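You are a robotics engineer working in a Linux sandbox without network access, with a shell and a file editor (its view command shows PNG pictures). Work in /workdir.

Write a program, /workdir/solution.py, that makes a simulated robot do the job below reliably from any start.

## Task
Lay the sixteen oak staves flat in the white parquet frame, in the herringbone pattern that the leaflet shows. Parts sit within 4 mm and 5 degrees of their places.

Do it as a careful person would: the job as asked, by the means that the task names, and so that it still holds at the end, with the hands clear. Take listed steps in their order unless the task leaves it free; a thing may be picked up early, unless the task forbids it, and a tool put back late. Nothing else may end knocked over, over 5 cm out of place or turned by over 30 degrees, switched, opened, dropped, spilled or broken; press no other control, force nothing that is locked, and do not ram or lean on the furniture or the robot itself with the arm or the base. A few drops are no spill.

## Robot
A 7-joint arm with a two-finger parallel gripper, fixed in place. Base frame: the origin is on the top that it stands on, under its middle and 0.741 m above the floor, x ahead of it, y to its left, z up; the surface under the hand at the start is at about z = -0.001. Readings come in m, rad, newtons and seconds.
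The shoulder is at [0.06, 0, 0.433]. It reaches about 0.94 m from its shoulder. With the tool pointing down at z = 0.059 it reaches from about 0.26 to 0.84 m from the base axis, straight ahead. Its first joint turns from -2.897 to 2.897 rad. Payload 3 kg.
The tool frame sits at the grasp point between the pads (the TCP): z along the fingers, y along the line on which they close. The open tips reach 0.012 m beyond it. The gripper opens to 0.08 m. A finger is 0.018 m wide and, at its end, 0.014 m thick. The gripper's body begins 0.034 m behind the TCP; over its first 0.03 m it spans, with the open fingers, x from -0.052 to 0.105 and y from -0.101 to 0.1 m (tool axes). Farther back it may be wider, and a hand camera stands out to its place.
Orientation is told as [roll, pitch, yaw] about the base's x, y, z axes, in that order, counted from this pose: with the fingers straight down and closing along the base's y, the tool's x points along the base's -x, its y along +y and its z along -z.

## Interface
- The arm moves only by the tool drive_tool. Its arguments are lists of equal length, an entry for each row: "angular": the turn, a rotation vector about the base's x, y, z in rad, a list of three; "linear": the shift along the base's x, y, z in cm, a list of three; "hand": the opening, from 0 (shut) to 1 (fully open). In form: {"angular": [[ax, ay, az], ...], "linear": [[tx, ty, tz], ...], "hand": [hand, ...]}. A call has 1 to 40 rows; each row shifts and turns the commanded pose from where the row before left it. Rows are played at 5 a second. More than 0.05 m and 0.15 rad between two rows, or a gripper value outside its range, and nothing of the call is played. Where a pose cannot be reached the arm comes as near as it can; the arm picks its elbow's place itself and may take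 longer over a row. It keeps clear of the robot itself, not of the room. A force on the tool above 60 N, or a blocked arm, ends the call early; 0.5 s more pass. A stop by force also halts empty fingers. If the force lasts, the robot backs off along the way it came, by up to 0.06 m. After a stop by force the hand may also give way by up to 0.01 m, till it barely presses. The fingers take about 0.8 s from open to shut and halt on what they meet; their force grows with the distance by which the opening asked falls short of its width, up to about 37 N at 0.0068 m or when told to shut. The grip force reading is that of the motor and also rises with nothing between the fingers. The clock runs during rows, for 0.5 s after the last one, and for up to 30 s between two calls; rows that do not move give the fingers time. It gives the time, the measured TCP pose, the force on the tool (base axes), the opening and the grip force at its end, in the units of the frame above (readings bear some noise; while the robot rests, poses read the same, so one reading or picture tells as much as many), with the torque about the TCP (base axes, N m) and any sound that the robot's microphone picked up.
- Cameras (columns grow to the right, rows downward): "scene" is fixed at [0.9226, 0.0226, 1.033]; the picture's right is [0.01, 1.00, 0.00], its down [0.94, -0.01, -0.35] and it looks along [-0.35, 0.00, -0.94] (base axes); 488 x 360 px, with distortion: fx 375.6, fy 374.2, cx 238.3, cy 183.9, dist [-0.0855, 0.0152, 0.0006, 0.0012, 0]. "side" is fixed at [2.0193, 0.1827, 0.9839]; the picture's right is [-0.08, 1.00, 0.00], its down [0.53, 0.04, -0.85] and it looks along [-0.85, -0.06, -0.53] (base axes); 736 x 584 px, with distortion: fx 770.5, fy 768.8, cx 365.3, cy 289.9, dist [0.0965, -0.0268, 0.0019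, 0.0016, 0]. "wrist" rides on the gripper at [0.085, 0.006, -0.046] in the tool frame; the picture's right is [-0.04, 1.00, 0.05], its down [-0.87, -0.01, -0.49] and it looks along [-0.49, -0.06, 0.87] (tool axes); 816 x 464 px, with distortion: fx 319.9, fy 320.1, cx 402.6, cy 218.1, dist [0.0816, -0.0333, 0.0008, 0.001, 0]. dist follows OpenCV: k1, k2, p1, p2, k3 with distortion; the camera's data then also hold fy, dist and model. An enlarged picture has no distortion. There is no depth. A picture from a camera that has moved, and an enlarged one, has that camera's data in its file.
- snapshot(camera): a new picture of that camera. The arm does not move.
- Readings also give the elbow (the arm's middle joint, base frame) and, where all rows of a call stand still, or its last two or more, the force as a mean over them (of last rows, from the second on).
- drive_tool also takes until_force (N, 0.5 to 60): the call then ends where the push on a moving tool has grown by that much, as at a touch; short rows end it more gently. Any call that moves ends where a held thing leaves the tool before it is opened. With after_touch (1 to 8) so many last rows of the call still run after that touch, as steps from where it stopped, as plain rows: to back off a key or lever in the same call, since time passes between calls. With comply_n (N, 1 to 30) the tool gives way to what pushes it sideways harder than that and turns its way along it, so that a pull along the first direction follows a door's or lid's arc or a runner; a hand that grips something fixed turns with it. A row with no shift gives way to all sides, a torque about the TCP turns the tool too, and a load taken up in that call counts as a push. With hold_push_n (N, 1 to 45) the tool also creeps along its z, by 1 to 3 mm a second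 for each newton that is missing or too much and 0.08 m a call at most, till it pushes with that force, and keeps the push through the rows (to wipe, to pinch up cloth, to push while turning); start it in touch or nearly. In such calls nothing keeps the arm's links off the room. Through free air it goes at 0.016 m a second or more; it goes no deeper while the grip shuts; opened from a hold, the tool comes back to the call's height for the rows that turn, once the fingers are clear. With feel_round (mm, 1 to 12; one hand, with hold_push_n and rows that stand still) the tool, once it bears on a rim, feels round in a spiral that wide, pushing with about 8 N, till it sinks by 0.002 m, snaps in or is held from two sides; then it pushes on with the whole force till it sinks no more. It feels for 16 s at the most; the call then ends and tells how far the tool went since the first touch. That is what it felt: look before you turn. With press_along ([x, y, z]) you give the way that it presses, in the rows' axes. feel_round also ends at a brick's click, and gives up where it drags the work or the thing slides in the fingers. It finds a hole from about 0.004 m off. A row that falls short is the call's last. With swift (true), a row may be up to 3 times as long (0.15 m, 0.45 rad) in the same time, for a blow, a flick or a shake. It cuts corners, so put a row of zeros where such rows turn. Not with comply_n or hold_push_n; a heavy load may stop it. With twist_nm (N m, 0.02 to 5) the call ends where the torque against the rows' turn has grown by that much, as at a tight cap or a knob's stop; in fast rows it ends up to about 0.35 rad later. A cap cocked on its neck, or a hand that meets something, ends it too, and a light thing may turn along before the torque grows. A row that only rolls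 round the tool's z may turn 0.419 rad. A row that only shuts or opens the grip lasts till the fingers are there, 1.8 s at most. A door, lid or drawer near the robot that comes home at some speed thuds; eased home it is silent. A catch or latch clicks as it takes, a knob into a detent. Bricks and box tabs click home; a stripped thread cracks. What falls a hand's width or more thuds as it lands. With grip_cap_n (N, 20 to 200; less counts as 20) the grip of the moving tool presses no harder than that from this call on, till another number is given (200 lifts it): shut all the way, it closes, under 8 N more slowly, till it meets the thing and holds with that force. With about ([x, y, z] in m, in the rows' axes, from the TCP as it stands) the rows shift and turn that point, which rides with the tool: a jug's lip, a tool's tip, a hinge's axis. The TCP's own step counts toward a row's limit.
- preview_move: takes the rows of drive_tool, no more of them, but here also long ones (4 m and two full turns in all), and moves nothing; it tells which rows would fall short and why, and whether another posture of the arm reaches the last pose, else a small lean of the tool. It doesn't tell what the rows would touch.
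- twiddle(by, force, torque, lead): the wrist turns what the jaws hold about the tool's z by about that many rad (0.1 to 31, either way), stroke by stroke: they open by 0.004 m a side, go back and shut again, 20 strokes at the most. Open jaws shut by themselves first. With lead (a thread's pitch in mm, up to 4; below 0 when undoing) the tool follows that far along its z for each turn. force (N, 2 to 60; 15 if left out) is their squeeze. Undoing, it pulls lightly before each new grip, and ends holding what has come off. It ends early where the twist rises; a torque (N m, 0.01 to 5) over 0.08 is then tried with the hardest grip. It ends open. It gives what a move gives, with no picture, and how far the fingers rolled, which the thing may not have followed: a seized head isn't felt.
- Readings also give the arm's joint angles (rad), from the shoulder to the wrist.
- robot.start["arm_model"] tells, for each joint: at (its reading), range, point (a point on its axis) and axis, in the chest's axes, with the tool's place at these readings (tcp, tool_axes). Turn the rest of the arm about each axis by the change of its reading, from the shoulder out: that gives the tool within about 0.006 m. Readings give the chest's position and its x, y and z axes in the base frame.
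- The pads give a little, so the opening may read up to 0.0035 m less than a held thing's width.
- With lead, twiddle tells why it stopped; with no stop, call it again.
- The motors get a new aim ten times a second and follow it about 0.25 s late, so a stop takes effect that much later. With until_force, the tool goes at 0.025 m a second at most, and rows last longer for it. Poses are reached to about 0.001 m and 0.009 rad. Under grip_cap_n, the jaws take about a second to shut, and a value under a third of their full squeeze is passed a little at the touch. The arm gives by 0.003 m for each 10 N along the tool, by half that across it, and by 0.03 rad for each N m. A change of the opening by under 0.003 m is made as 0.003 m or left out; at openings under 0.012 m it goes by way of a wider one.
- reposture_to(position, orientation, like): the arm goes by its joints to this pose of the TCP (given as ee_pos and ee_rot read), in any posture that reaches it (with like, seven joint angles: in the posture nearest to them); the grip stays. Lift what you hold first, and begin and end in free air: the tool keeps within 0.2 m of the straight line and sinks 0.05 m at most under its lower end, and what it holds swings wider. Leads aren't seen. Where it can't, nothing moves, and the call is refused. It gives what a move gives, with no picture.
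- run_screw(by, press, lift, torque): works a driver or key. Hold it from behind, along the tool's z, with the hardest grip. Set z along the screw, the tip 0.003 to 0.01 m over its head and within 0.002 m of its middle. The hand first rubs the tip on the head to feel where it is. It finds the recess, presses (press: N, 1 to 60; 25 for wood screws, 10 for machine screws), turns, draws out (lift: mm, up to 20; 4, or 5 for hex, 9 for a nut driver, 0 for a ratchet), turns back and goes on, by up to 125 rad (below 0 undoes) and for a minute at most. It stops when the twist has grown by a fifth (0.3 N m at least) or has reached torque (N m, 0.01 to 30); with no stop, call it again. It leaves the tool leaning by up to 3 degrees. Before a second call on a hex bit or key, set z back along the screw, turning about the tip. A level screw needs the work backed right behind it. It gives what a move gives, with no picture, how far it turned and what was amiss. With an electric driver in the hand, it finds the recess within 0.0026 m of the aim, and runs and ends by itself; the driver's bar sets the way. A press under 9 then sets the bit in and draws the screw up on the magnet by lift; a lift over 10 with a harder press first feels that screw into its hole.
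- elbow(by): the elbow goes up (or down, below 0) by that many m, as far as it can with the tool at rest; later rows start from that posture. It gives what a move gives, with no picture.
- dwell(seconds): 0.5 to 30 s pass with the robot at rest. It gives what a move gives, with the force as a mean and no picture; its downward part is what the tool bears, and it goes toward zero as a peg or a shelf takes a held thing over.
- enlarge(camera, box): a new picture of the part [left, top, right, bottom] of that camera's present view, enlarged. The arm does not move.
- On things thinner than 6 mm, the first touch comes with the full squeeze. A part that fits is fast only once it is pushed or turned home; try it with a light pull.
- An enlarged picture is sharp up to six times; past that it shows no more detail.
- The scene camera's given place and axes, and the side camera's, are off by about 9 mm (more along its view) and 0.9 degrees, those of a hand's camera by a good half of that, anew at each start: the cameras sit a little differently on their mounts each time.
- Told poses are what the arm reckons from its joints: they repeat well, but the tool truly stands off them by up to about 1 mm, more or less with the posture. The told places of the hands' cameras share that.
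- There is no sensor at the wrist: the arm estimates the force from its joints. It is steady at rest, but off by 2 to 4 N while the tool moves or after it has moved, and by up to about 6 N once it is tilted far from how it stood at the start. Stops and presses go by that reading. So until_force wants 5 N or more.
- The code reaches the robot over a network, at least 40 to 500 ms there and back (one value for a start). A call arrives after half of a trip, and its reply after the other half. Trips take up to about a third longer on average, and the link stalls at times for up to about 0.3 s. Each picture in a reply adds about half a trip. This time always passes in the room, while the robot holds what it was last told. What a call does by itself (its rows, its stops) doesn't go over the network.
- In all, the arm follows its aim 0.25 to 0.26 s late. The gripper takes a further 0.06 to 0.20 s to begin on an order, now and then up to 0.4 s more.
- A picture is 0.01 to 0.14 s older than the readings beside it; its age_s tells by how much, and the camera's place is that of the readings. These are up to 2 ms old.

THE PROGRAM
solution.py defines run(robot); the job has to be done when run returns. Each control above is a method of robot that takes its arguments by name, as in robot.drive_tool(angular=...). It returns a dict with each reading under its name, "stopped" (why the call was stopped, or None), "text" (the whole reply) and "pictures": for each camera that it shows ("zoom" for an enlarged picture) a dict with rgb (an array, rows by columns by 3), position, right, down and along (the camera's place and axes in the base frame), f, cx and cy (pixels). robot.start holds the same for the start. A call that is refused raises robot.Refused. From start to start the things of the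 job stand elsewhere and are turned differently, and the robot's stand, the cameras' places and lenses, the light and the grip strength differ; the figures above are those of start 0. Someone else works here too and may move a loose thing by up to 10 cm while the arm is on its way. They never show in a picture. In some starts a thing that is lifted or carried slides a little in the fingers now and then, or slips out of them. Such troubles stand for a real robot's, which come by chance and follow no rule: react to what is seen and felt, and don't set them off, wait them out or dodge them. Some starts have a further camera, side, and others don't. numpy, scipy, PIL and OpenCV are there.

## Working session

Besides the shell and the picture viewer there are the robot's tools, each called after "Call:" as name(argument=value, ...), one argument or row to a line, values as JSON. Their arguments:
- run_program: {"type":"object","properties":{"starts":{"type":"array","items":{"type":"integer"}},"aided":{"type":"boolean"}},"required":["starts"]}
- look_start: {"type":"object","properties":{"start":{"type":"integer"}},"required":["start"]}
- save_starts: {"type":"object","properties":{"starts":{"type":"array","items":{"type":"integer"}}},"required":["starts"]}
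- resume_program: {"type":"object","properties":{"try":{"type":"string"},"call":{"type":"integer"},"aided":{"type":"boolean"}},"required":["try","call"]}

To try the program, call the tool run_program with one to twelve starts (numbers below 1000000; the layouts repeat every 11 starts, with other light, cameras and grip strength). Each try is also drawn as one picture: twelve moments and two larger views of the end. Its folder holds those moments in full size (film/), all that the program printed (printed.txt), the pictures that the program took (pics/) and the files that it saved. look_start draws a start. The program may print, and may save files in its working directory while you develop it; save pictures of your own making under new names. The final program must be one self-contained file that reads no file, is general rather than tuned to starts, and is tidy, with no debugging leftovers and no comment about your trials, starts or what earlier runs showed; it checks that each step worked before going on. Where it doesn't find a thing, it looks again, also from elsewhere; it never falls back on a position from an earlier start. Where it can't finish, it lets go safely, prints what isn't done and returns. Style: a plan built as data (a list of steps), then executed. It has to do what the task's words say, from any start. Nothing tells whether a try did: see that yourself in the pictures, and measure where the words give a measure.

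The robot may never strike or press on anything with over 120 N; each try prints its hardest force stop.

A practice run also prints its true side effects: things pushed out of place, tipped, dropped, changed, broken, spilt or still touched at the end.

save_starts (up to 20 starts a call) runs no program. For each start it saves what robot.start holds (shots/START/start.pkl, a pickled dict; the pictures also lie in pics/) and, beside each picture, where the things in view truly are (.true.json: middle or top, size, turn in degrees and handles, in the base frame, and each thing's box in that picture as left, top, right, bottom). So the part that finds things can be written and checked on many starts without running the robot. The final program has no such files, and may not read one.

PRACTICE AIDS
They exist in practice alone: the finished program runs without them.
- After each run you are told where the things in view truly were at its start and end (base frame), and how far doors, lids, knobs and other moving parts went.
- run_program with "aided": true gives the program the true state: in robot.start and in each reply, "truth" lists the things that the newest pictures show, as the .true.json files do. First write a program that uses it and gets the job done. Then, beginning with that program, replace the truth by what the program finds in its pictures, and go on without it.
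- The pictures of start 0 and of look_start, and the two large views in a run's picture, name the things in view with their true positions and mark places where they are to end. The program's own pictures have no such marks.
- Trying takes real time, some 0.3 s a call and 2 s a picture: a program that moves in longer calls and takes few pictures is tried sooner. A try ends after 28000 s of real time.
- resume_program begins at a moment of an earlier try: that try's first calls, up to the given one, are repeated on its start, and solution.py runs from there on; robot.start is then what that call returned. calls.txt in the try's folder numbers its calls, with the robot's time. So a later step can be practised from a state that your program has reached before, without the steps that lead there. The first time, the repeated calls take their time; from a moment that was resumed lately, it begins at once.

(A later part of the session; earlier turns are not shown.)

View /workdir/view/sides.png

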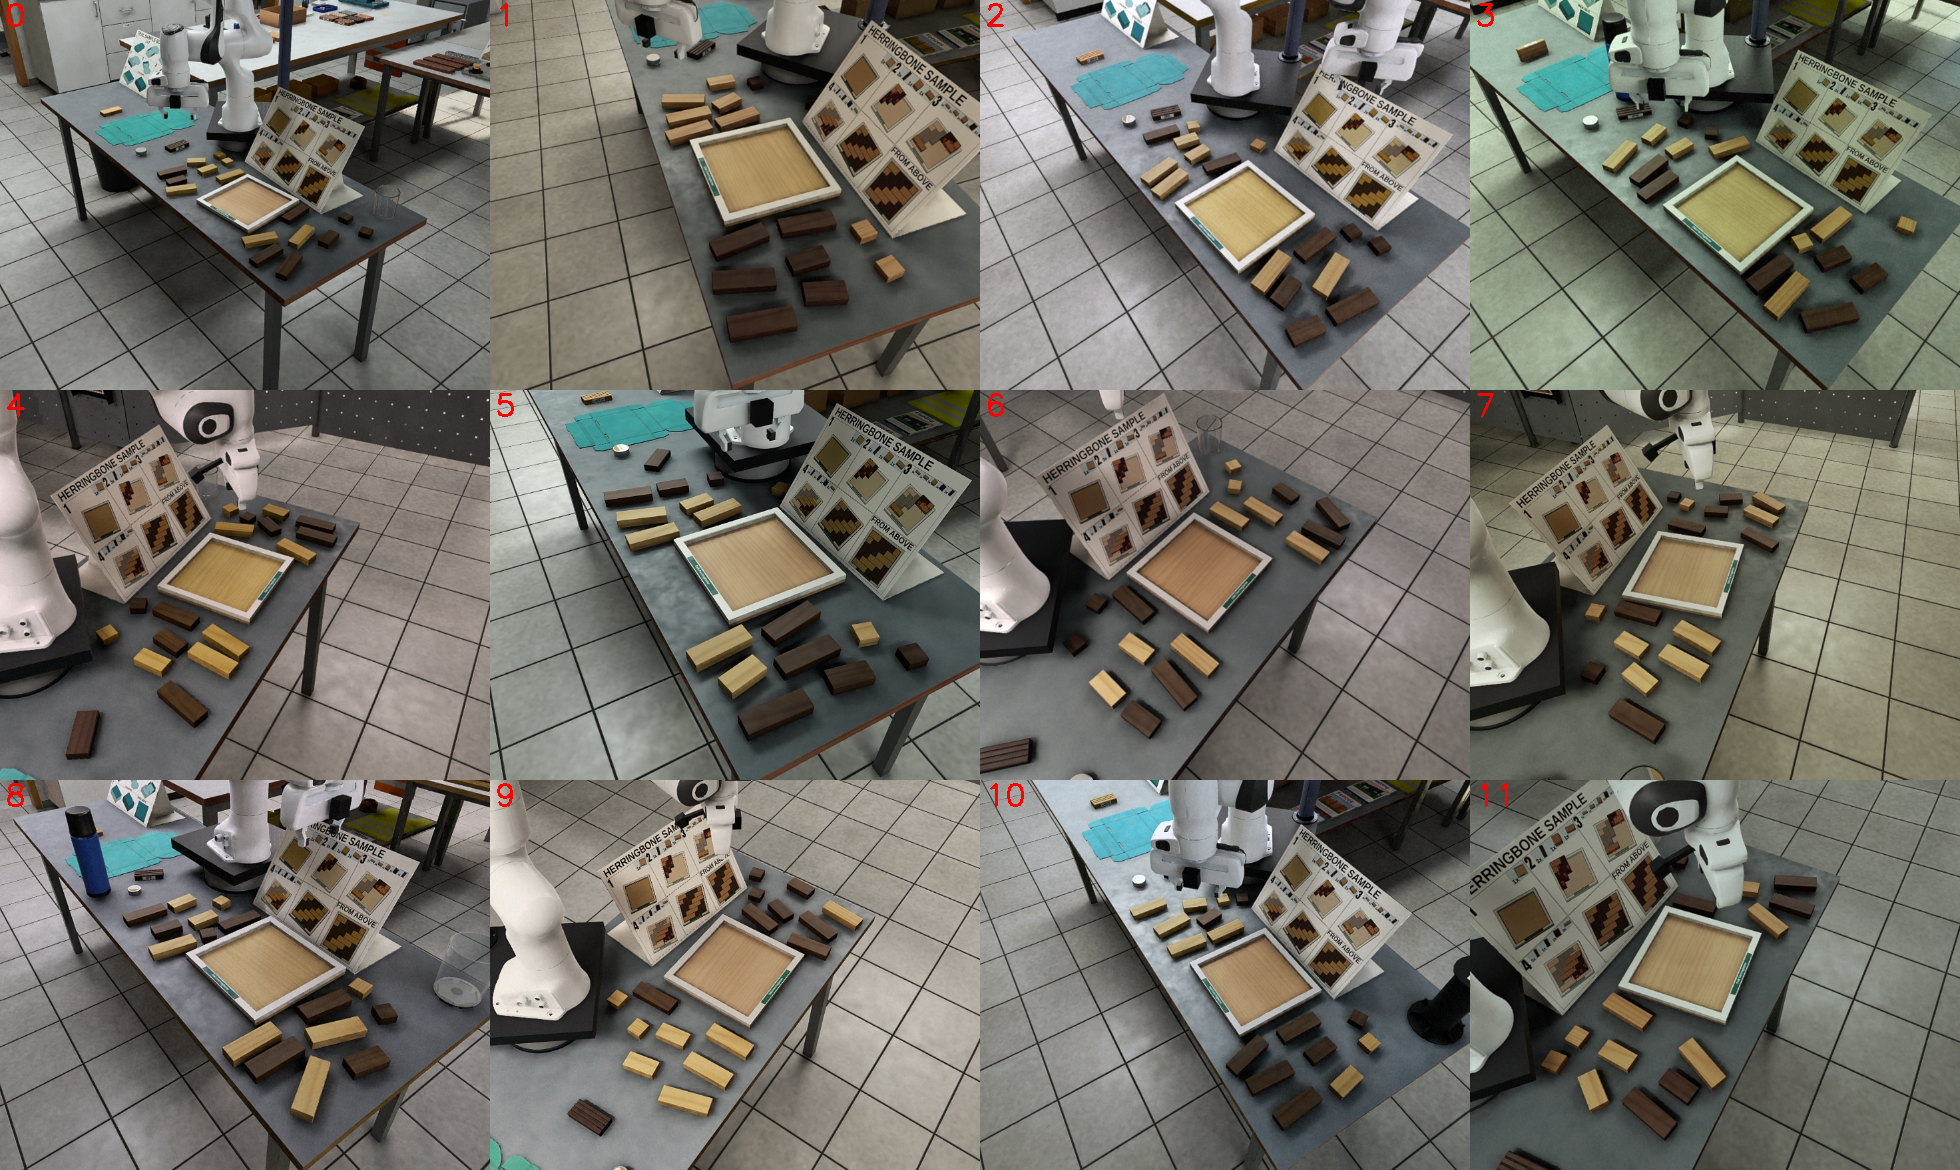

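```bash
cd /workdir && cat > solution.py <<'EOF'
import numpy as np
def run(robot):
    print([m for m in dir(robot) if not m.startswith('_')])
    r=robot.enlarge(camera='scene', box=[230,0,420,190]); print(r['text']); print({k:(v.shape if k=='rgb' else v) for k,v in r['pictures']['zoom'].items()})
    r=robot.enlarge(camera='side', box=[365,120,565,330]); print(r['text'])
    r=robot.enlarge(camera='side', box=[280,150,400,270]); print(r['text'])
    r=robot.enlarge(camera='scene', box=[185,110,320,235]); print(r['text'])
    r=robot.snapshot(camera='wrist'); print(r['text']); print(r.keys())
    r=robot.preview_move(angular=[[0,0,0]],linear=[[-28,9,-29]],hand=[1]); print(r)
    r=robot.drive_tool(angular=[[0,0,0]],linear=[[0,0,4]],hand=[1]); print(r['text'], r.keys(), r['pictures'].keys())
    print(r.get('truth'))
EOF
```

```text
(no output)
```

Call:
run_program(
  starts=[0],
  aided=true,
)

```text
start 0: the program ran to its end; ended at 5 s after 7 calls; force stops 0; side effects: none; picture: runs/002_start0/film.png
truly, at the start (base frame, m): parquet frame middle [0.51, 0.067, 0.01], turned 50.0 degrees; short pale stave middle [0.293, -0.107, 0.01], turned 131.0 degrees; square pale stave middle [0.223, -0.038, 0.01], turned 132.0 degrees; long dark stave middle [0.57, 0.234, 0.01], turned 142.0 degrees; long dark stave middle [0.802, 0.146, 0.01], turned 136.0 degrees; long dark stave middle [0.844, 0.215, 0.01], turned 155.0 degrees; short dark stave middle [0.39, -0.211, 0.01], turned -55.0 degrees; square dark stave middle [0.582, 0.4, 0.01], turned 144.0 degrees; square pale stave middle [0.171, -0.076, 0.01], turned 137.0 degrees; short pale stave middle [0.232, -0.161, 0.01], turned 99.0 degrees; long pale stave middle [0.448, -0.182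, 0.01], turned 110.0 degrees; long pale stave middle [0.696, 0.253, 0.01], turned -30.0 degrees; long pale stave middle [0.724, 0.122, 0.01], turned -68.0 degrees; long pale stave middle [0.334, -0.013, 0.01], turned 127.0 degrees; square dark stave middle [0.657, 0.457, 0.01], turned 154.0 degrees; short dark stave middle [0.701, 0.338, 0.01], turned 148.0 degrees
truly, at the end (base frame, m): parquet frame middle [0.51, 0.067, 0.01], turned 50.0 degrees; short pale stave middle [0.293, -0.107, 0.01], turned 131.0 degrees; square pale stave middle [0.223, -0.038, 0.01], turned 132.0 degrees; long dark stave middle [0.57, 0.234, 0.01], turned 142.0 degrees; long dark stave middle [0.802, 0.146, 0.01], turned 136.0 degrees; long dark stave middle [0.844, 0.215, 0.01], turned 155.0 degrees; short dark stave middle [0.39, -0.211, 0.01], turned -55.0 degrees; square dark stave middle [0.582, 0.4, 0.01], turned 144.0 degrees; square pale stave middle [0.171, -0.076, 0.01], turned 137.0 degrees; short pale stave middle [0.232, -0.161, 0.01], turned 99.0 degrees; long pale stave middle [0.448, -0.182, 0.01], turned 110.0 degrees; long pale stave middle [0.696, 0.253, 0.01], turned -30.0 degrees; long pale stave middle [0.724, 0.122, 0.01], turned -68.0 degrees; long pale stave middle [0.334, -0.013, 0.01], turned 127.0 degrees; square dark stave middle [0.657, 0.457, 0.01], turned 154.0 degrees; short dark stave middle [0.701, 0.338, 0.01], turned 148.0 degrees
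rasp_force', 'joint angles', 'elbow', "joints allow a turn about the tool's z of", 'chest position', 'chest axes', 'truth', 'pictures']) dict_keys([])
[{'name': 'parquet frame', 'centre': [0.51, 0.067, 0.01], 'size': [0.256, 0.256, 0.022], 'yaw': 50.0, 'tilt': 0, 'foot_top_z': [-0.001, 0.022]}, {'name': 'short pale stave', 'centre': [0.293, -0.107, 0.01], 'size': [0.074, 0.036, 0.02], 'yaw': 131.0, 'tilt': 0, 'foot_top_z': [-0.001, 0.02]}, {'name': 'square pale stave', 'centre': [0.223, -0.038, 0.01], 'size': [0.036, 0.036, 0.02], 'yaw': 132.0, 'tilt': 0, 'foot_top_z': [-0.001, 0.02]}, {'name': 'long dark stave', 'centre': [0.57, 0.234, 0.01], 'size': [0.111, 0.036, 0.02], 'yaw': 142.0, 'tilt': 0, 'foot_top_z': [-0.001, 0.02]}, {'name': 'long dark stave', 'centre': [0.802, 0.146, 0.01], 'size': [0.111, 0.036, 0.02], 'yaw': 136.0, 'tilt': 0, 'foot_top_z': [-0.001, 0.02]}, {'name': 'long dark stave', 'centre': [0.844, 0.215, 0.01], 'size': [0.111, 0.036, 0.02], 'yaw': 155.0, 'tilt': 0, 'foot_top_z': [-0.001, 0.02]}, {'name': 'short dark stave', 'centre': [0.39, -0.211, 0.01], 'size': [0.074, 0.036, 0.02], 'yaw': -55.0, 'tilt': 0, 'foot_top_z': [-0.001, 0.02]}, {'name': 'square dark stave', 'centre': [0.582, 0.4, 0.01], 'size': [0.036, 0.036, 0.02], 'yaw': 144.0, 'tilt': 0, 'foot_top_z': [-0.001, 0.02]}, {'name': 'square pale stave', 'centre': [0.171, -0.076, 0.01], 'size': [0.036, 0.036, 0.02], 'yaw': 137.0, 'tilt': 0, 'foot_top_z': [-0.001, 0.02]}, {'name': 'short pale stave', 'centre': [0.232, -0.161, 0.01], 'size': [0.074, 0.036, 0.02], 'yaw': 99.0, 'tilt': 0, 'foot_top_z': [-0.001, 0.02]}, {'name': 'long pale stave', 'centre': [0.448, -0.182, 0.01], 'size': [0.111, 0.036, 0.02], 'yaw': 110.0, 'tilt': 0, 'foot_top_z': [-0.001, 0.02]}, {'name': 'long pale stave', 'centre':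 [0.696, 0.253, 0.01], 'size': [0.111, 0.036, 0.02], 'yaw': -30.0, 'tilt': 0, 'foot_top_z': [-0.001, 0.02]}, {'name': 'long pale stave', 'centre': [0.724, 0.122, 0.01], 'size': [0.111, 0.036, 0.02], 'yaw': -68.0, 'tilt': 0, 'foot_top_z': [-0.001, 0.02]}, {'name': 'long pale stave', 'centre': [0.334, -0.013, 0.01], 'size': [0.111, 0.036, 0.02], 'yaw': 127.0, 'tilt': 0, 'foot_top_z': [-0.001, 0.02]}, {'name': 'square dark stave', 'centre': [0.657, 0.457, 0.01], 'size': [0.036, 0.036, 0.02], 'yaw': 154.0, 'tilt': 0, 'foot_top_z': [-0.001, 0.02]}, {'name': 'short dark stave', 'centre': [0.701, 0.338, 0.01], 'size': [0.074, 0.036, 0.02], 'yaw': 148.0, 'tilt': 0, 'foot_top_z': [-0.001, 0.02]}]
```

```bash
cd /workdir && ls -R runs/002_start0 | head -50; cut -c1-900 runs/002_start0/printed.txt; cat runs/002_start0/calls.txt
```

```text
runs/002_start0:
calls.txt
film
film.png
pics
printed.txt
solution.py

runs/002_start0/film:
00_0s.png
01_0s.png
02_0s.png
03_0s.png
04_0s.png
05_0s.png
06_5s.png
07_5s.png
08_5s.png
09_5s.png
10_5s.png
11_5s.png

runs/002_start0/pics:
000_scene.json
000_scene.png
000_side.json
000_side.png
000_wrist.json
000_wrist.png
001_zoom.json
001_zoom.png
002_zoom.json
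002_zoom.png
003_zoom.json
003_zoom.png
004_zoom.json
004_zoom.png
005_wrist.json
005_wrist.png
['Refused', 'start']
1.81 times; it has an f, cx and cy of its own
{'position': array([0.9226, 0.0226, 1.033 ]), 'right': array([0.009, 1.   , 0.   ]), 'down': array([ 0.9375, -0.0084, -0.3479]), 'along': array([-0.3479,  0.0031, -0.9375]), 'f': 680.6, 'cx': 80.5, 'cy': 348.3, 'age_s': 0.028, 'rgb': (360, 488, 3)}
2.78 times; it has an f, cx and cy of its own
4.86 times; it has an f, cx and cy of its own
2.85 times; it has an f, cx and cy of its own
taken
dict_keys(['stopped', 'text', 'taken', 'truth', 'pictures'])
{'stopped': None, 'text': "would fall short: row 1 (row 1: the arm would meet the robot's body; short by 0.056 m and 0.0 rad; no clear posture reaches the last pose from here)", 'would fall short': "row 1 (row 1: the arm would meet the robot's body; short by 0.056 m and 0.0 rad; no clear posture reaches the last pose from here)", 'truth': [{'name': 'parquet frame', 'centre': [0.51, 0.067, 0.01], 'size': [0.256, 0.256, 0.022], 'yaw': 50.0, 'tilt': 0, 'foot_top_z': [-0.001, 0.022]}, {'name': 'short pale stave', 'centre': [0.293, -0.107, 0.01], 'size': [0.074, 0.036, 0.02], 'yaw': 131.0, 'tilt': 0, 'foot_top_z': [-0.001, 0.02]}, {'name': 'square pale stave', 'centre': [0.223, -0.038, 0.01], 'size': [0.036, 0.036, 0.02], 'yaw': 132.0, 'tilt': 0, 'foot_top_z': [-0.001, 0.02]}, {'name': 'long dark stave', 'centre': [0.57, 0.234, 0.01], 'size': [0.111, 0.036, 0.02], 'yaw': 142.0, 'tilt': 0, 'fo
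time: 4.8
ee_pos: [0.4551, -0.1686, 0.3462]
ee_rot: [-0.002, -0.002, 0.0]
ft_force: [-0.6, 0.7, 0.6]
wrist_torque: [-0.12, -0.02, 0.09]
finger_gap: 0.08
grasp_force: 0.0
joint angles: [0.339, -0.314, -0.747, 2.562, -0.288, 0.834, -0.185]
elbow: [0.0411, -0.0659, 0.7521]
joints allow a turn about the tool's z of: [2.443, -4.014]
chest position: [-0.0, 0.0002, 0.4331]
chest axes: [[1.0, 0.0, 0.0], [0.0, 1.0, 0.0], [0.0, 0.0, 1.0]] dict_keys(['stopped', 'text', 'time', 'ee_pos', 'ee_rot', 'ft_force', 'wrist_torque', 'finger_gap', 'grasp_force', 'joint angles', 'elbow', "joints allow a turn about the tool's z of", 'chest position', 'chest axes', 'truth', 'pictures']) dict_keys([])
[{'name': 'parquet frame', 'centre': [0.51, 0.067, 0.01], 'size': [0.256, 0.256, 0.022], 'yaw': 50.0, 'tilt': 0, 'foot_top_z': [-0.001, 0.022]}, {'name': 'short pale stave', 'centre': [0.293, -0.107, 0.01], 'size': [0.074, 0.036, 0.02], 'yaw': 131.0, 'tilt': 0, 'foot_top_z': [-0.001, 0.02]}, {'name': 'square pale stave', 'centre': [0.223, -0.038, 0.01], 'size': [0.036, 0.036, 0.02], 'yaw': 132.0, 'tilt': 0, 'foot_top_z': [-0.001, 0.02]}, {'name': 'long dark stave', 'centre': [0.57, 0.234, 0.01], 'size': [0.111, 0.036, 0.02], 'yaw': 142.0, 'tilt': 0, 'foot_top_z': [-0.001, 0.02]}, {'name': 'long dark stave', 'centre': [0.802, 0.146, 0.01], 'size': [0.111, 0.036, 0.02], 'yaw': 136.0, 'tilt': 0, 'foot_top_z': [-0.001, 0.02]}, {'name': 'long dark stave', 'centre': [0.844, 0.215, 0.01], 'size': [0.111, 0.036, 0.02], 'yaw': 155.0, 'tilt': 0, 'foot_top_z': [-0.001, 0.02]}, {'name': 'short dark 
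1 0.2 s enlarge
2 0.9 s enlarge
3 1.6 s enlarge
4 2.2 s enlarge
5 2.9 s snapshot
6 3.6 s preview_move
7 4.8 s drive_tool
```

View /workdir/runs/002_start0/film.png

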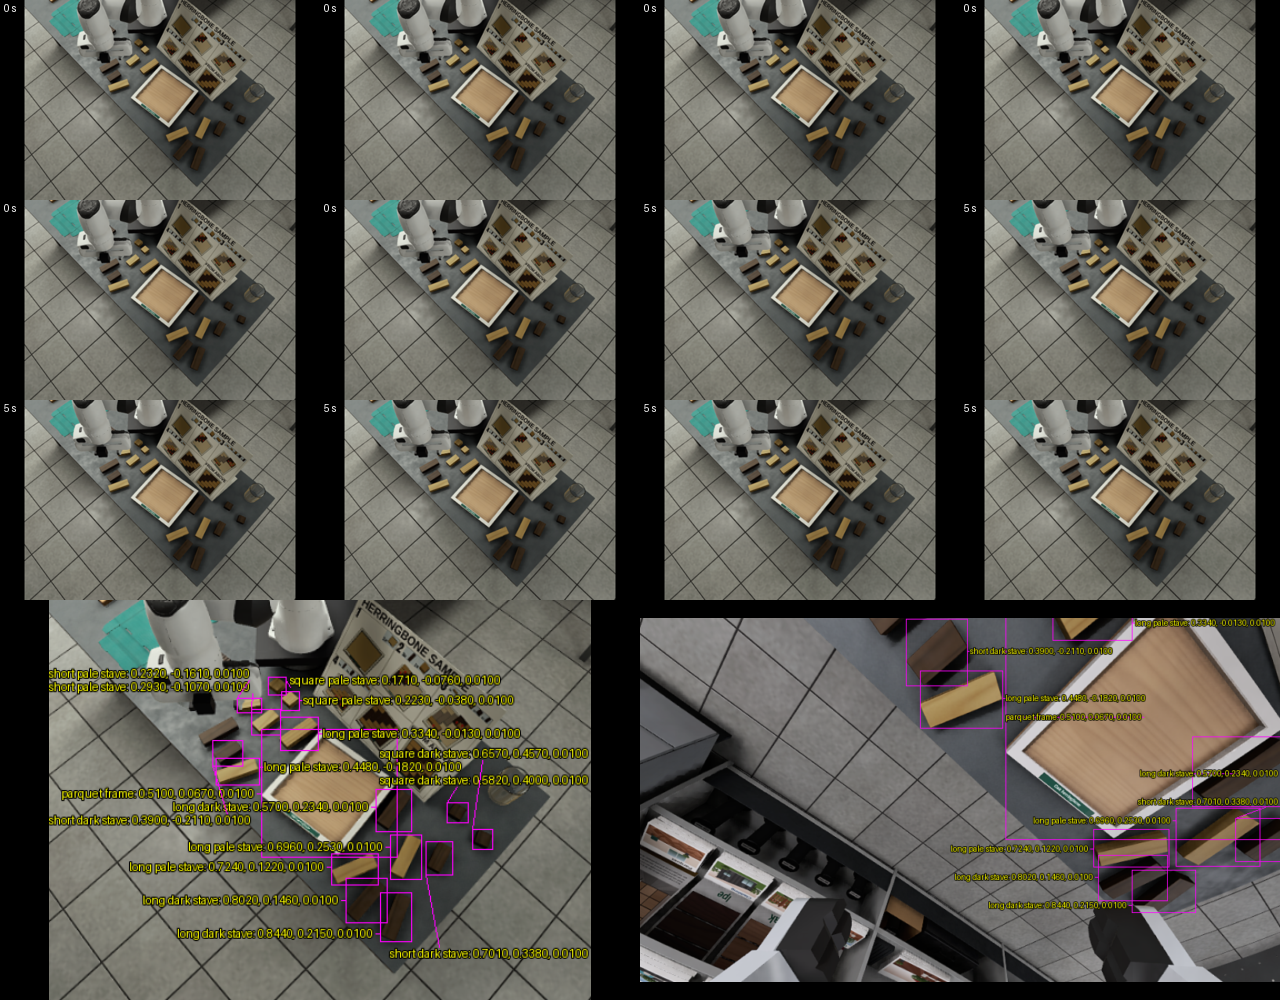

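View /workdir/runs/002_start0/pics/002_zoom.png

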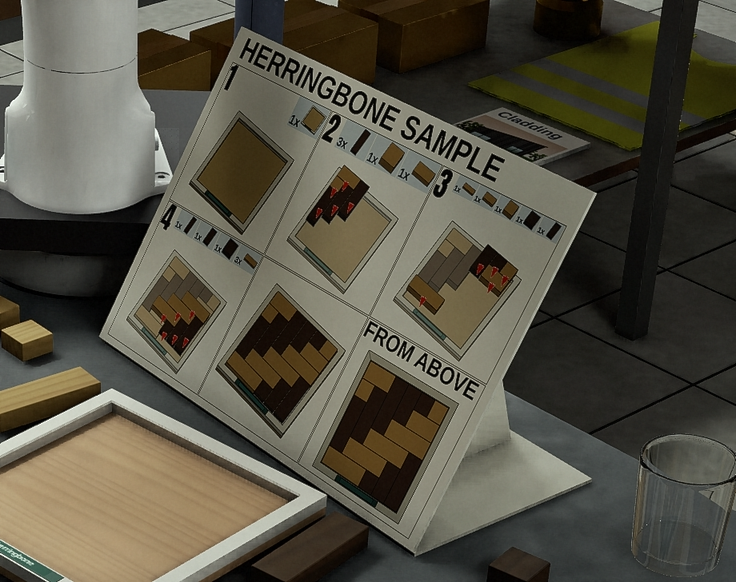

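View /workdir/runs/002_start0/pics/003_zoom.png

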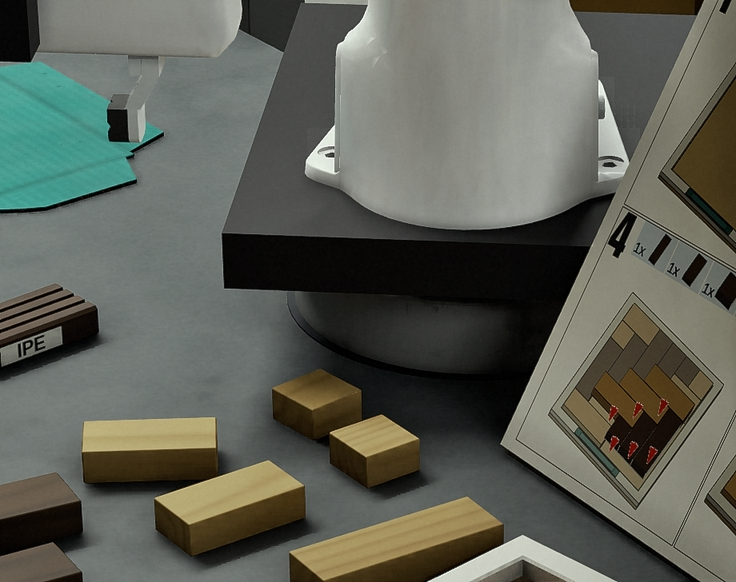

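```bash
cd /workdir && mkdir -p dev && cat > dev/base.py <<'EOF'
import numpy as np, pickle
from scipy.spatial.transform import Rotation as Rot
R0=np.diag([-1.,1.,-1.])
def rmat(rpy): return Rot.from_euler('xyz',rpy).as_matrix()@R0
def Rz(a): return Rot.from_rotvec([0,0,a]).as_matrix()
def tool(yaw,lean=0.,side=0.):
    return Rz(yaw)@Rot.from_rotvec([0,-lean,0]).as_matrix()@Rot.from_rotvec([side,0,0]).as_matrix()@R0
class Arm:
    def __init__(s,robot):
        s.r=robot; s.last=robot.start; s.p=np.array(s.last['ee_pos']); s.R=rmat(s.last['ee_rot']); s.h=1.; s.log=[]
    def rows(s,p,R,step=.04,ang=.14):
        d=np.array(p)-s.p; w=Rot.from_matrix(R@s.R.T).as_rotvec()
        n=int(max(1,np.ceil(np.linalg.norm(d)/step),np.ceil(np.linalg.norm(w)/ang)))
        return [list(w/n)]*n,[list(d/n*100)]*n
    def go(s,p,R=None,h=None,step=.04,**kw):
        R=s.R if R is None else R
        if h is not None: s.h=h
        a,l=s.rows(p,R,step)
        s.last=s.r.drive_tool(angular=a,linear=l,hand=[s.h]*len(a),**kw)
        e=np.array(s.last['ee_pos'])-p
        print('go',np.round(p,4),'err',np.round(e*1000,1),np.round(Rot.from_matrix(rmat(s.last['ee_rot'])@R.T).as_rotvec(),3),s.last['stopped'],s.last['ft_force'],s.last['finger_gap'],s.last['joint angles'])
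        s.p=np.array(p,float); s.R=R
        if s.last['stopped'] or np.linalg.norm(e)>.004:
            print(s.last['text']); s.p=np.array(s.last['ee_pos']); s.R=rmat(s.last['ee_rot'])
        return s.last
    def snap(s,box=None):
        r=s.r.snapshot(camera='wrist')['pictures']['wrist'] if box is None else s.r.enlarge(camera='wrist',box=box)['pictures']['zoom']
        s.log.append(dict(pic=r,pos=s.last['ee_pos'],rot=s.last['ee_rot'],q=s.last['joint angles'],gap=s.last['finger_gap']))
        return r
    def save(s): pickle.dump(s.log,open('log.pkl','wb'))
EOF
cat dev/base.py > solution.py; cat >> solution.py <<'EOF'
def run(robot):
    a=Arm(robot)
    fr=[t for t in robot.start['truth'] if 'frame' in t['name']][0]
    c=np.array(fr['centre']); c[2]=fr['foot_top_z'][0]; y=np.radians(fr['yaw'])
    F=Rz(y)
    a.go([a.p[0],a.p[1],.36])
    a.go(c+F@[0,-.05,.36],tool(y+np.pi/2))
    a.snap()
    a.go(c+F@[0,0.03,.22],tool(y+np.pi/2,.4)); a.snap(); a.snap([200,60,610,300])
    a.go(c+F@[0,0.0,.2],tool(y+np.pi/2,-.3)); a.snap()
    a.go(c+F@[0,0.0,.2],tool(y,-.3)); a.snap()
    a.go(c+F@[0,0.0,.2],tool(y-np.pi/2,-.3)); a.snap()
    a.go(c+F@[0.08,-0.08,.06],tool(y-np.pi/4,0)); a.snap(); a.snap([300,150,520,280])
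    a.go(a.p,h=0); a.snap()
    a.go(c+F@[0.08,-0.08,-.003],until_force=6)
    a.go(c+F@[0.08,-0.08,.05])
    a.go(c+F@[0.119,-0.119,.05])
    a.go(c+F@[0.119,-0.119,.0],until_force=6)
    a.go(c+F@[0.119,-0.119,.05])
    a.go(c+F@[-0.17,-0.02,.05])
    a.go(c+F@[-0.17,-0.02,-.003],until_force=6); a.snap()
    a.go(c+F@[-0.17,-0.02,.1])
    a.save()
EOF
```

```text
(no output)
```

Call:
run_program(
  starts=[0],
  aided=true,
)

```text
start 0: the program ran to its end; ended at 43 s after 26 calls; force stops 0; side effects: none; picture: runs/003_start0/film.png
truly, at the start (base frame, m): parquet frame middle [0.51, 0.067, 0.01], turned 50.0 degrees; short pale stave middle [0.293, -0.107, 0.01], turned 131.0 degrees; square pale stave middle [0.223, -0.038, 0.01], turned 132.0 degrees; long dark stave middle [0.57, 0.234, 0.01], turned 142.0 degrees; long dark stave middle [0.802, 0.146, 0.01], turned 136.0 degrees; long dark stave middle [0.844, 0.215, 0.01], turned 155.0 degrees; short dark stave middle [0.39, -0.211, 0.01], turned -55.0 degrees; square dark stave middle [0.582, 0.4, 0.01], turned 144.0 degrees; square pale stave middle [0.171, -0.076, 0.01], turned 137.0 degrees; short pale stave middle [0.232, -0.161, 0.01], turned 99.0 degrees; long pale stave middle [0.448, -0.182, 0.01], turned 110.0 degrees; long pale stave middle [0.696, 0.253, 0.01], turned -30.0 degrees; long pale stave middle [0.724, 0.122, 0.01], turned -68.0 degrees; long pale stave middle [0.334, -0.013, 0.01], turned 127.0 degrees; square dark stave middle [0.657, 0.457, 0.01], turned 154.0 degrees; short dark stave middle [0.701, 0.338, 0.01], turned 148.0 degrees
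truly, at the end (base frame, m): parquet frame middle [0.51, 0.067, 0.01], turned 50.0 degrees; short pale stave middle [0.293, -0.107, 0.01], turned 131.0 degrees; square pale stave middle [0.223, -0.038, 0.01], turned 132.0 degrees; long dark stave middle [0.57, 0.234, 0.01], turned 142.0 degrees; long dark stave middle [0.802, 0.146, 0.01], turned 136.0 degrees; long dark stave middle [0.844, 0.215, 0.01], turned 155.0 degrees; short dark stave middle [0.39, -0.211, 0.01], turned -55.0 degrees; square dark stave middle [0.582, 0.4, 0.01], turned 144.0 degrees; square pale stave middle [0.171, -0.076, 0.01], turned 137.0 degrees; short pale stave middle [0.232, -0.161, 0.01], turned 99.0 degrees; long pale stave middle [0.448, -0.182, 0.01], turned 110.0 degrees; long pale stave middle [0.696, 0.253, 0.01], turned -30.0 degrees; long pale stave middle [0.724, 0.122, 0.01], turned -68.0 degrees; long pale stave middle [0.334, -0.013, 0.01], turned 127.0 degrees; square dark stave middle [0.657, 0.457, 0.01], turned 154.0 degrees; short dark stave middle [0.701, 0.338, 0.01], turned 148.0 degrees
ng as the tool got
go [0.6227 0.0769 0.049 ] err [-0.2  0.9  0.2] [ 0.    -0.001  0.001] None [1.7, 0.7, -0.1] 0.0 [1.073, 1.199, -0.904, 1.922, 1.379, 0.845, -0.738]
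go [0.6777 0.0817 0.049 ] err [-0.5  0.3 -0.4] [-0.     0.004  0.001] None [-2.7, -1.4, -0.5] 0.0 [0.977, 1.285, -0.927, 1.712, 1.316, 0.92, -0.642]
go [ 0.6777  0.0817 -0.001 ] err [ 0.2  0.2 34.6] [-0.     0.001 -0.   ] stopped in row 1: the force on the tool changed by as much as was asked; the commanded pose now lies on the row's line, as far along as the tool got [-0.6, 0.5, 2.1] 0.0 [0.956, 1.306, -0.899, 1.689, 1.326, 0.895, -0.644]
time: 34.0
ee_pos: [0.6779, 0.0819, 0.0336]
ee_rot: [0.002, 0.002, 0.091]
ft_force: [-0.6, 0.5, 2.1]
wrist_torque: [-0.16, 0.09, 0.19]
finger_gap: 0.0
grasp_force: 27.4
joint angles: [0.956, 1.306, -0.899, 1.689, 1.326, 0.895, -0.644]
elbow: [0.296, 0.2231, 0.466]
joints allow a turn about the tool's z of: [2.618, -4.189]
chest position: [-0.0, 0.0002, 0.4331]
chest axes: [[1.0, 0.0, 0.0], [0.0, 1.0, 0.0], [0.0, 0.0, 1.0]]
stopped in row 1: the force on the tool changed by as much as was asked; the commanded pose now lies on the row's line, as far along as the tool got
go [0.6777 0.0817 0.049 ] err [ 0.   0.1 -0.4] [0.001 0.    0.002] None [-1.7, 1.4, -1.2] 0.0 [0.969, 1.274, -0.913, 1.714, 1.309, 0.904, -0.644]
go [ 0.416  -0.0761  0.049 ] err [0.2 1.1 0.1] [ 0.002 -0.004  0.001] None [1.9, 1.2, 1.0] 0.0 [1.068, 1.026, -0.88, 2.512, 1.777, 0.742, -1.429]
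go [ 0.416  -0.0761 -0.004 ] err [ 0.6  0.7 15.6] [0.    0.    0.001] stopped in row 2: the force on the tool changed by as much as was asked; the commanded pose now lies on the row's line, as far along as the tool got [-2.7, 1.0, 1.0] 0.0 [1.004, 1.114, -0.792, 2.436, 1.864, 0.733, -1.464]
time: 40.5
ee_pos: [0.4166, -0.0754, 0.0116]
ee_rot: [0.002, 0.002, 0.092]
ft_force: [-2.7, 1.0, 1.0]
wrist_torque: [-0.28, -0.03, 0.12]
finger_gap: 0.0
grasp_force: 27.8
joint angles: [1.004, 1.114, -0.792, 2.436, 1.864, 0.733, -1.464]
elbow: [0.2758, 0.229, 0.521]
joints allow a turn about the tool's z of: [3.665, -2.443]
chest position: [-0.0, 0.0002, 0.4331]
chest axes: [[1.0, 0.0, 0.0], [0.0, 1.0, 0.0], [0.0, 0.0, 1.0]]
stopped in row 2: the force on the tool changed by as much as was asked; the commanded pose now lies on the row's line, as far along as the tool got
go [ 0.416  -0.0761  0.099 ] err [-0.9  0.1 -0.6] [ 0.    -0.002 -0.   ] None [-1.1, 1.6, -0.4] 0.0 [1.152, 0.894, -1.009, 2.599, 1.62, 0.724, -1.358]
```

```bash
cd /workdir; grep -E '^go|ee_pos' runs/003_start0/printed.txt | cut -c1-260; ls runs/003_start0 runs/003_start0/pics; cat > dev/mont.py <<'EOF'
import sys,cv2,numpy as np
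def mont(files,out,cols=2,w=None):
    ims=[cv2.imread(f) if isinstance(f,str) else f for f in files]
    w=w or ims[0].shape[1]; h=int(ims[0].shape[0]*w/ims[0].shape[1])
    ims=[cv2.resize(i,(w,h),interpolation=cv2.INTER_AREA) for i in ims]
    for f,i in zip(files,ims):
        if isinstance(f,str): cv2.putText(i,f.split('/')[-1][:-4],(4,16),0,.5,(0,0,255),1)
    while len(ims)%cols: ims.append(ims[0]*0)
    cv2.imwrite(out,np.vstack([np.hstack(ims[i:i+cols]) for i in range(0,len(ims),cols)]))
if __name__=='__main__': mont(sys.argv[3:],'/workdir/view/m.png',int(sys.argv[1]),int(sys.argv[2]))
EOF
python3 dev/mont.py 2 816 runs/003_start0/pics/00[1-9]*.png runs/003_start0/pics/01*.png
```

```text
go [ 0.4551 -0.1682  0.36  ] err [-0.3 -0.2 -0.2] [0. 0. 0.] None [-0.6, 0.5, 0.0] 0.08 [0.328, -0.344, -0.73, 2.546, -0.297, 0.878, -0.178]
go [0.5483 0.0349 0.359 ] err [ 0.8  1.  -0.9] [-0.003 -0.     0.002] None [-3.6, -0.6, 1.7] 0.08 [0.981, -0.122, -0.901, 2.36, -0.131, 0.862, -2.274]
go [0.487  0.0863 0.219 ] err [ 0.4  0.7 -1.4] [-0.001  0.001  0.002] None [-0.7, 1.3, -0.4] 0.08 [0.962, 0.305, -0.838, 2.382, 0.639, 0.96, -2.812]
go [0.51  0.067 0.199] err [ 0.3  0.1 -0.8] [-0.001 -0.002  0.006] None [-3.0, 2.3, 1.0] 0.08 [1.321, 0.407, -0.972, 2.639, 0.468, 0.14, -2.494]
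go [0.51  0.067 0.199] err [ 0.7  0.2 -1.1] [-0.004  0.003 -0.004] None [-0.8, 0.0, 0.3] 0.08 [1.478, 0.815, -1.222, 2.328, 0.75, 0.946, -1.178]
go [0.51  0.067 0.199] err [ 0.2 -0.1 -1.1] [ 0.004  0.002 -0.002] None [-1.7, 0.8, -0.1] 0.08 [1.365, 0.871, -1.293, 2.302, 1.145, 1.248, 0.005]
go [0.6227 0.0769 0.059 ] err [ 0.2 -0.4 -0.3] [0.002 0.005 0.007] None [-1.9, 1.3, 2.2] 0.08 [1.096, 1.204, -0.939, 1.932, 1.382, 0.878, -0.738]
go [0.6227 0.0769 0.059 ] err [-0.  -0.1 -0.3] [0.002 0.001 0.005] None [-2.1, 1.1, 1.8] 0.0 [1.096, 1.201, -0.937, 1.934, 1.386, 0.873, -0.738]
go [ 0.6227  0.0769 -0.004 ] err [-0.  -0.6 26.4] [0.002 0.001 0.004] stopped in row 2: the force on the tool changed by as much as was asked; the commanded pose now lies on the row's line, as far along as the tool got [-2.3, 1.5, 1.9] 0.0 [1.047, 1.255, -0.87
ee_pos: [0.6227, 0.0763, 0.0224]
go [0.6227 0.0769 0.049 ] err [-0.2  0.9  0.2] [ 0.    -0.001  0.001] None [1.7, 0.7, -0.1] 0.0 [1.073, 1.199, -0.904, 1.922, 1.379, 0.845, -0.738]
go [0.6777 0.0817 0.049 ] err [-0.5  0.3 -0.4] [-0.     0.004  0.001] None [-2.7, -1.4, -0.5] 0.0 [0.977, 1.285, -0.927, 1.712, 1.316, 0.92, -0.642]
go [ 0.6777  0.0817 -0.001 ] err [ 0.2  0.2 34.6] [-0.     0.001 -0.   ] stopped in row 1: the force on the tool changed by as much as was asked; the commanded pose now lies on the row's line, as far along as the tool got [-0.6, 0.5, 2.1] 0.0 [0.956, 1.306, -0
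ee_pos: [0.6779, 0.0819, 0.0336]
go [0.6777 0.0817 0.049 ] err [ 0.   0.1 -0.4] [0.001 0.    0.002] None [-1.7, 1.4, -1.2] 0.0 [0.969, 1.274, -0.913, 1.714, 1.309, 0.904, -0.644]
go [ 0.416  -0.0761  0.049 ] err [0.2 1.1 0.1] [ 0.002 -0.004  0.001] None [1.9, 1.2, 1.0] 0.0 [1.068, 1.026, -0.88, 2.512, 1.777, 0.742, -1.429]
go [ 0.416  -0.0761 -0.004 ] err [ 0.6  0.7 15.6] [0.    0.    0.001] stopped in row 2: the force on the tool changed by as much as was asked; the commanded pose now lies on the row's line, as far along as the tool got [-2.7, 1.0, 1.0] 0.0 [1.004, 1.114, -0.79
ee_pos: [0.4166, -0.0754, 0.0116]
go [ 0.416  -0.0761  0.099 ] err [-0.9  0.1 -0.6] [ 0.    -0.002 -0.   ] None [-1.1, 1.6, -0.4] 0.0 [1.152, 0.894, -1.009, 2.599, 1.62, 0.724, -1.358]
runs/003_start0:
calls.txt
film
film.png
log.pkl
pics
printed.txt
solution.py

runs/003_start0/pics:
000_scene.json
000_scene.png
000_side.json
000_side.png
000_wrist.json
000_wrist.png
004_wrist.json
004_wrist.png
006_wrist.json
006_wrist.png
007_zoom.json
007_zoom.png
010_wrist.json
010_wrist.png
012_wrist.json
012_wrist.png
015_wrist.json
015_wrist.png
017_wrist.json
017_wrist.png
018_zoom.json
018_zoom.png
021_wrist.json
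021_wrist.png
031_wrist.json
031_wrist.png
```

View /workdir/view/m.png

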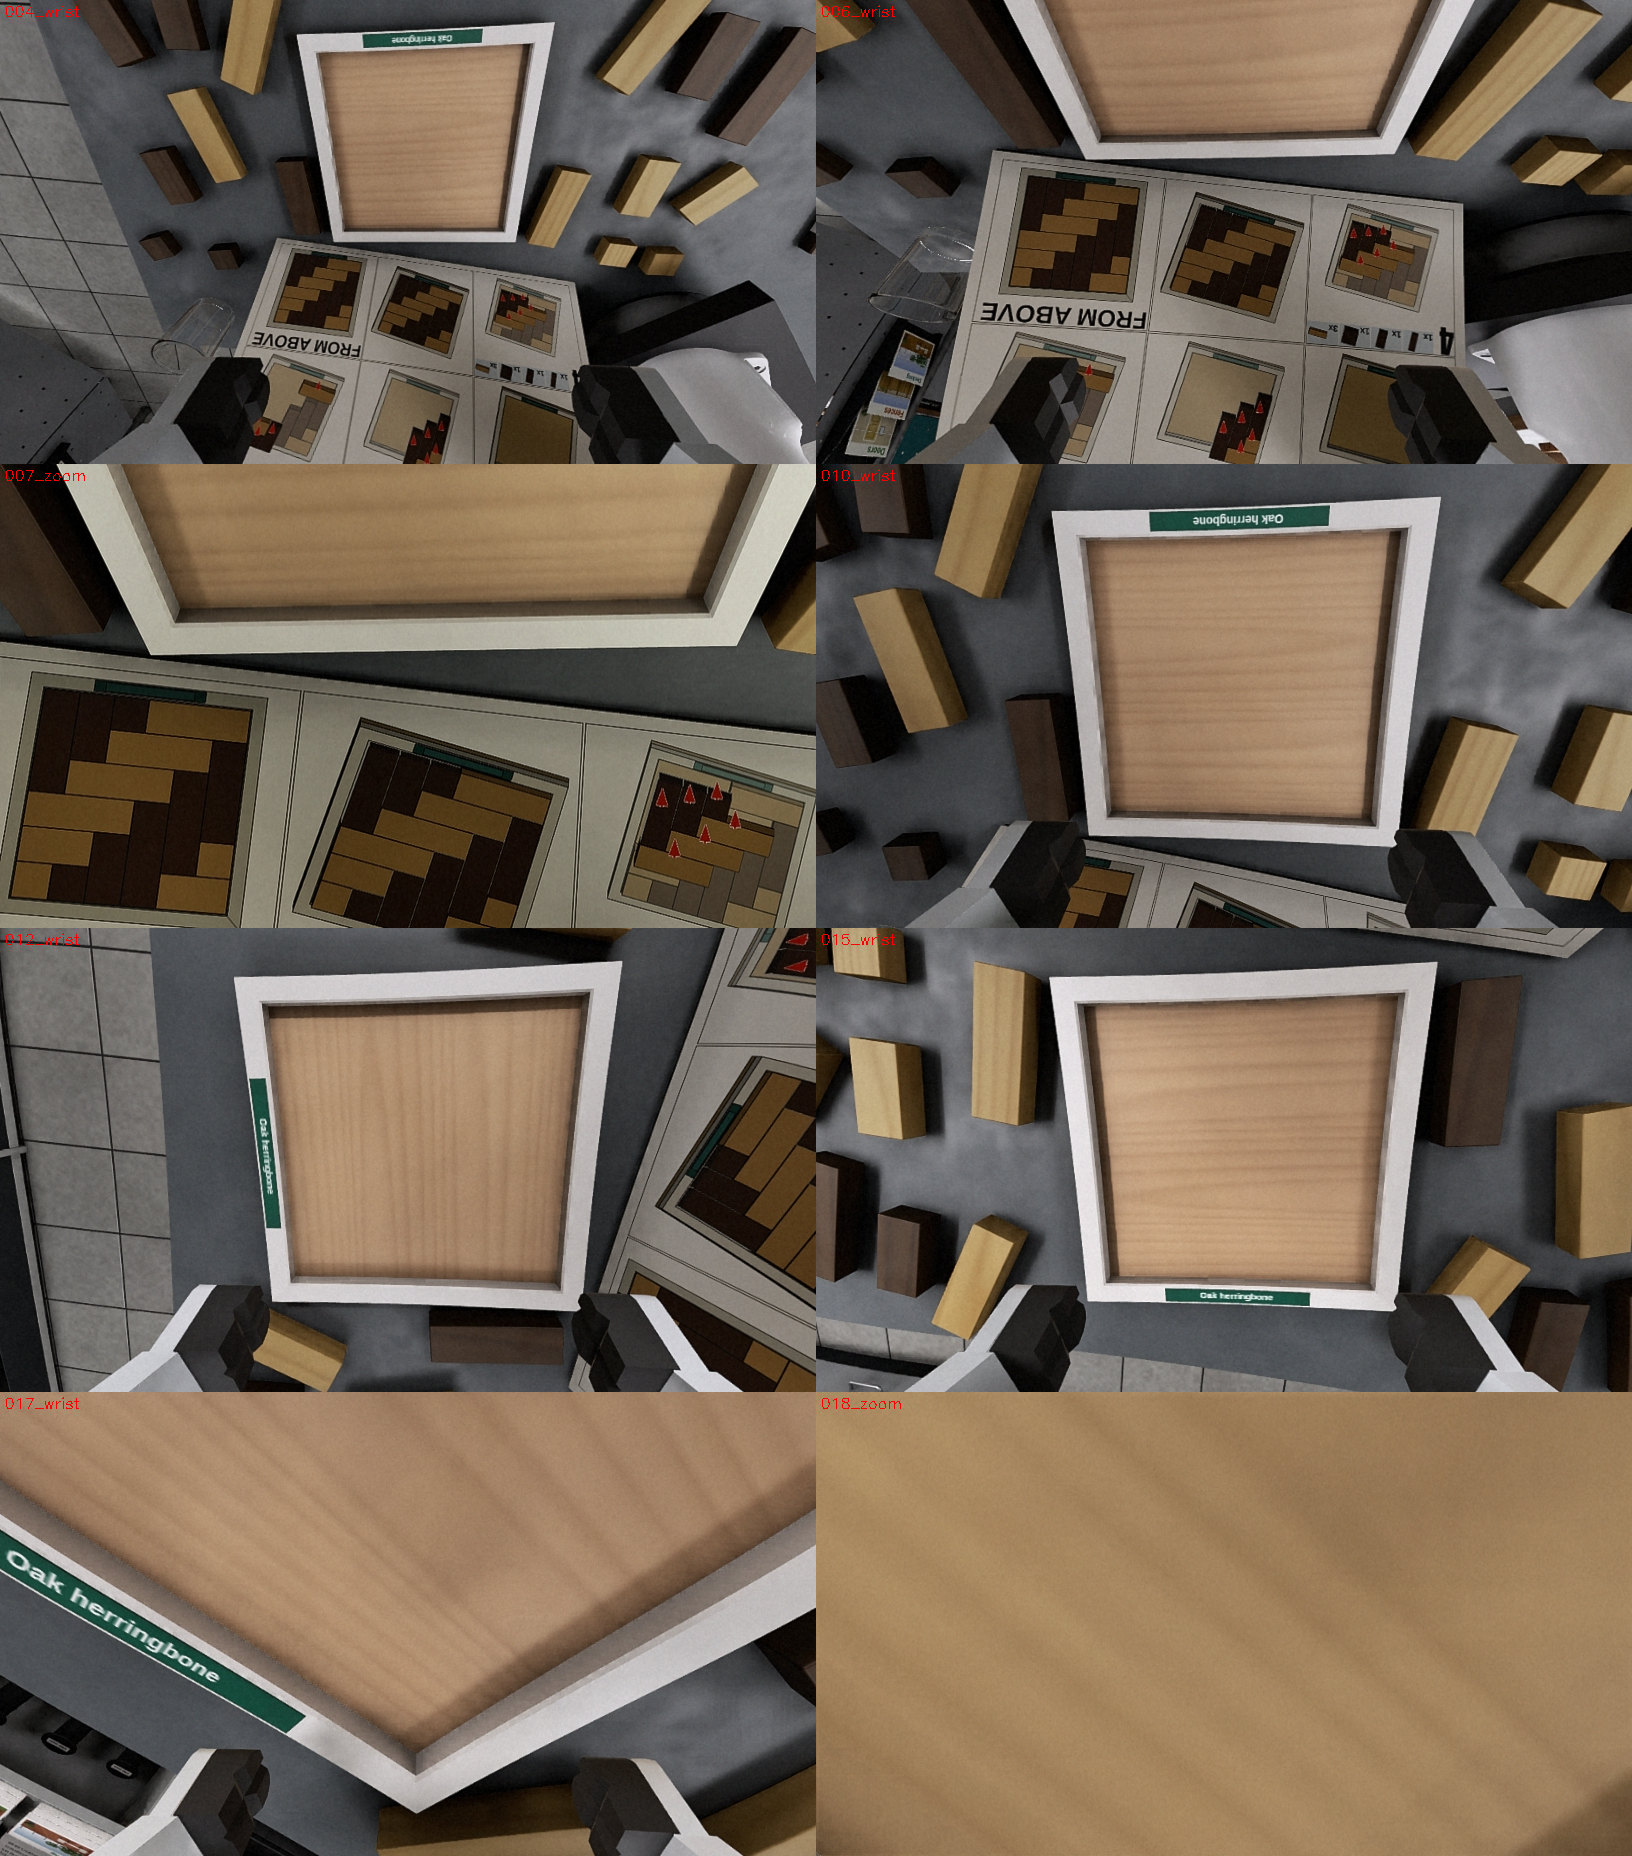

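```bash
cd /workdir && cat dev/base.py > solution.py; cat >> solution.py <<'EOF'
def proj(p,X):
    d=np.array(X)-p['position']; return np.array([p['cx']+p['f']*d@p['right']/(d@p['along']),p['cy']+p['f']*d@p['down']/(d@p['along'])])
def run(robot):
    a=Arm(robot)
    T=robot.start['truth']
    fr=[t for t in T if 'frame' in t['name']][0]
    c=np.array(fr['centre']); c[2]=fr['foot_top_z'][0]; y=np.radians(fr['yaw'])
    F=Rz(y)
    side=robot.start['pictures']['side']
    def sz(X,w=61):
        u=proj(side,X); robot.enlarge(camera='side',box=[int(u[0]-w),int(u[1]-w*.79),int(u[0]+w),int(u[1]+w*.79)])
    a.go([a.p[0],a.p[1],.36])
    d=side['position']-a.p; ys=np.arctan2(d[1],d[0]); el=np.arctan2(d[2],np.hypot(d[0],d[1]))
    a.go(a.p,tool(ys,el),h=.5); sz(a.p); a.snap([250,330,500,464])
    a.go(a.p,tool(ys,el)@Rz(1.2),h=1); sz(a.p)
    a.go(a.p,tool(ys,el)@Rz(np.pi/2),h=1); sz(a.p+[0,0,.05],140)
    a.go(a.p,tool(ys,el),h=0); a.go(a.p); sz(a.p+[0,0,.05],140); a.snap([300,330,530,464])
    t=[t for t in T if t['name']=='long dark stave'][0]
    t=min([t for t in T if 'long' in t['name']],key=lambda t:np.hypot(t['centre'][0]-.346,t['centre'][1]+.005))
    p=np.array(t['centre']); top=t['foot_top_z'][1]; ya=np.radians(t['yaw'])-np.pi
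    a.go([p[0],p[1],top+.06],tool(ya),h=.7); a.snap()
    a.go([p[0],p[1],top+.005],step=.02); a.snap()
    a.go(a.p,h=0); print(a.last['text']); a.snap(); sz(a.p)
    a.go(a.p+[0,0,.05]); a.snap(); sz(a.p); print(a.last['text'])
    a.go(a.p-[0,0,.05],step=.02); a.go(a.p,h=.7); a.go(a.p+[0,0,.1])
    a.save()
EOF
```

```text
(no output)
```

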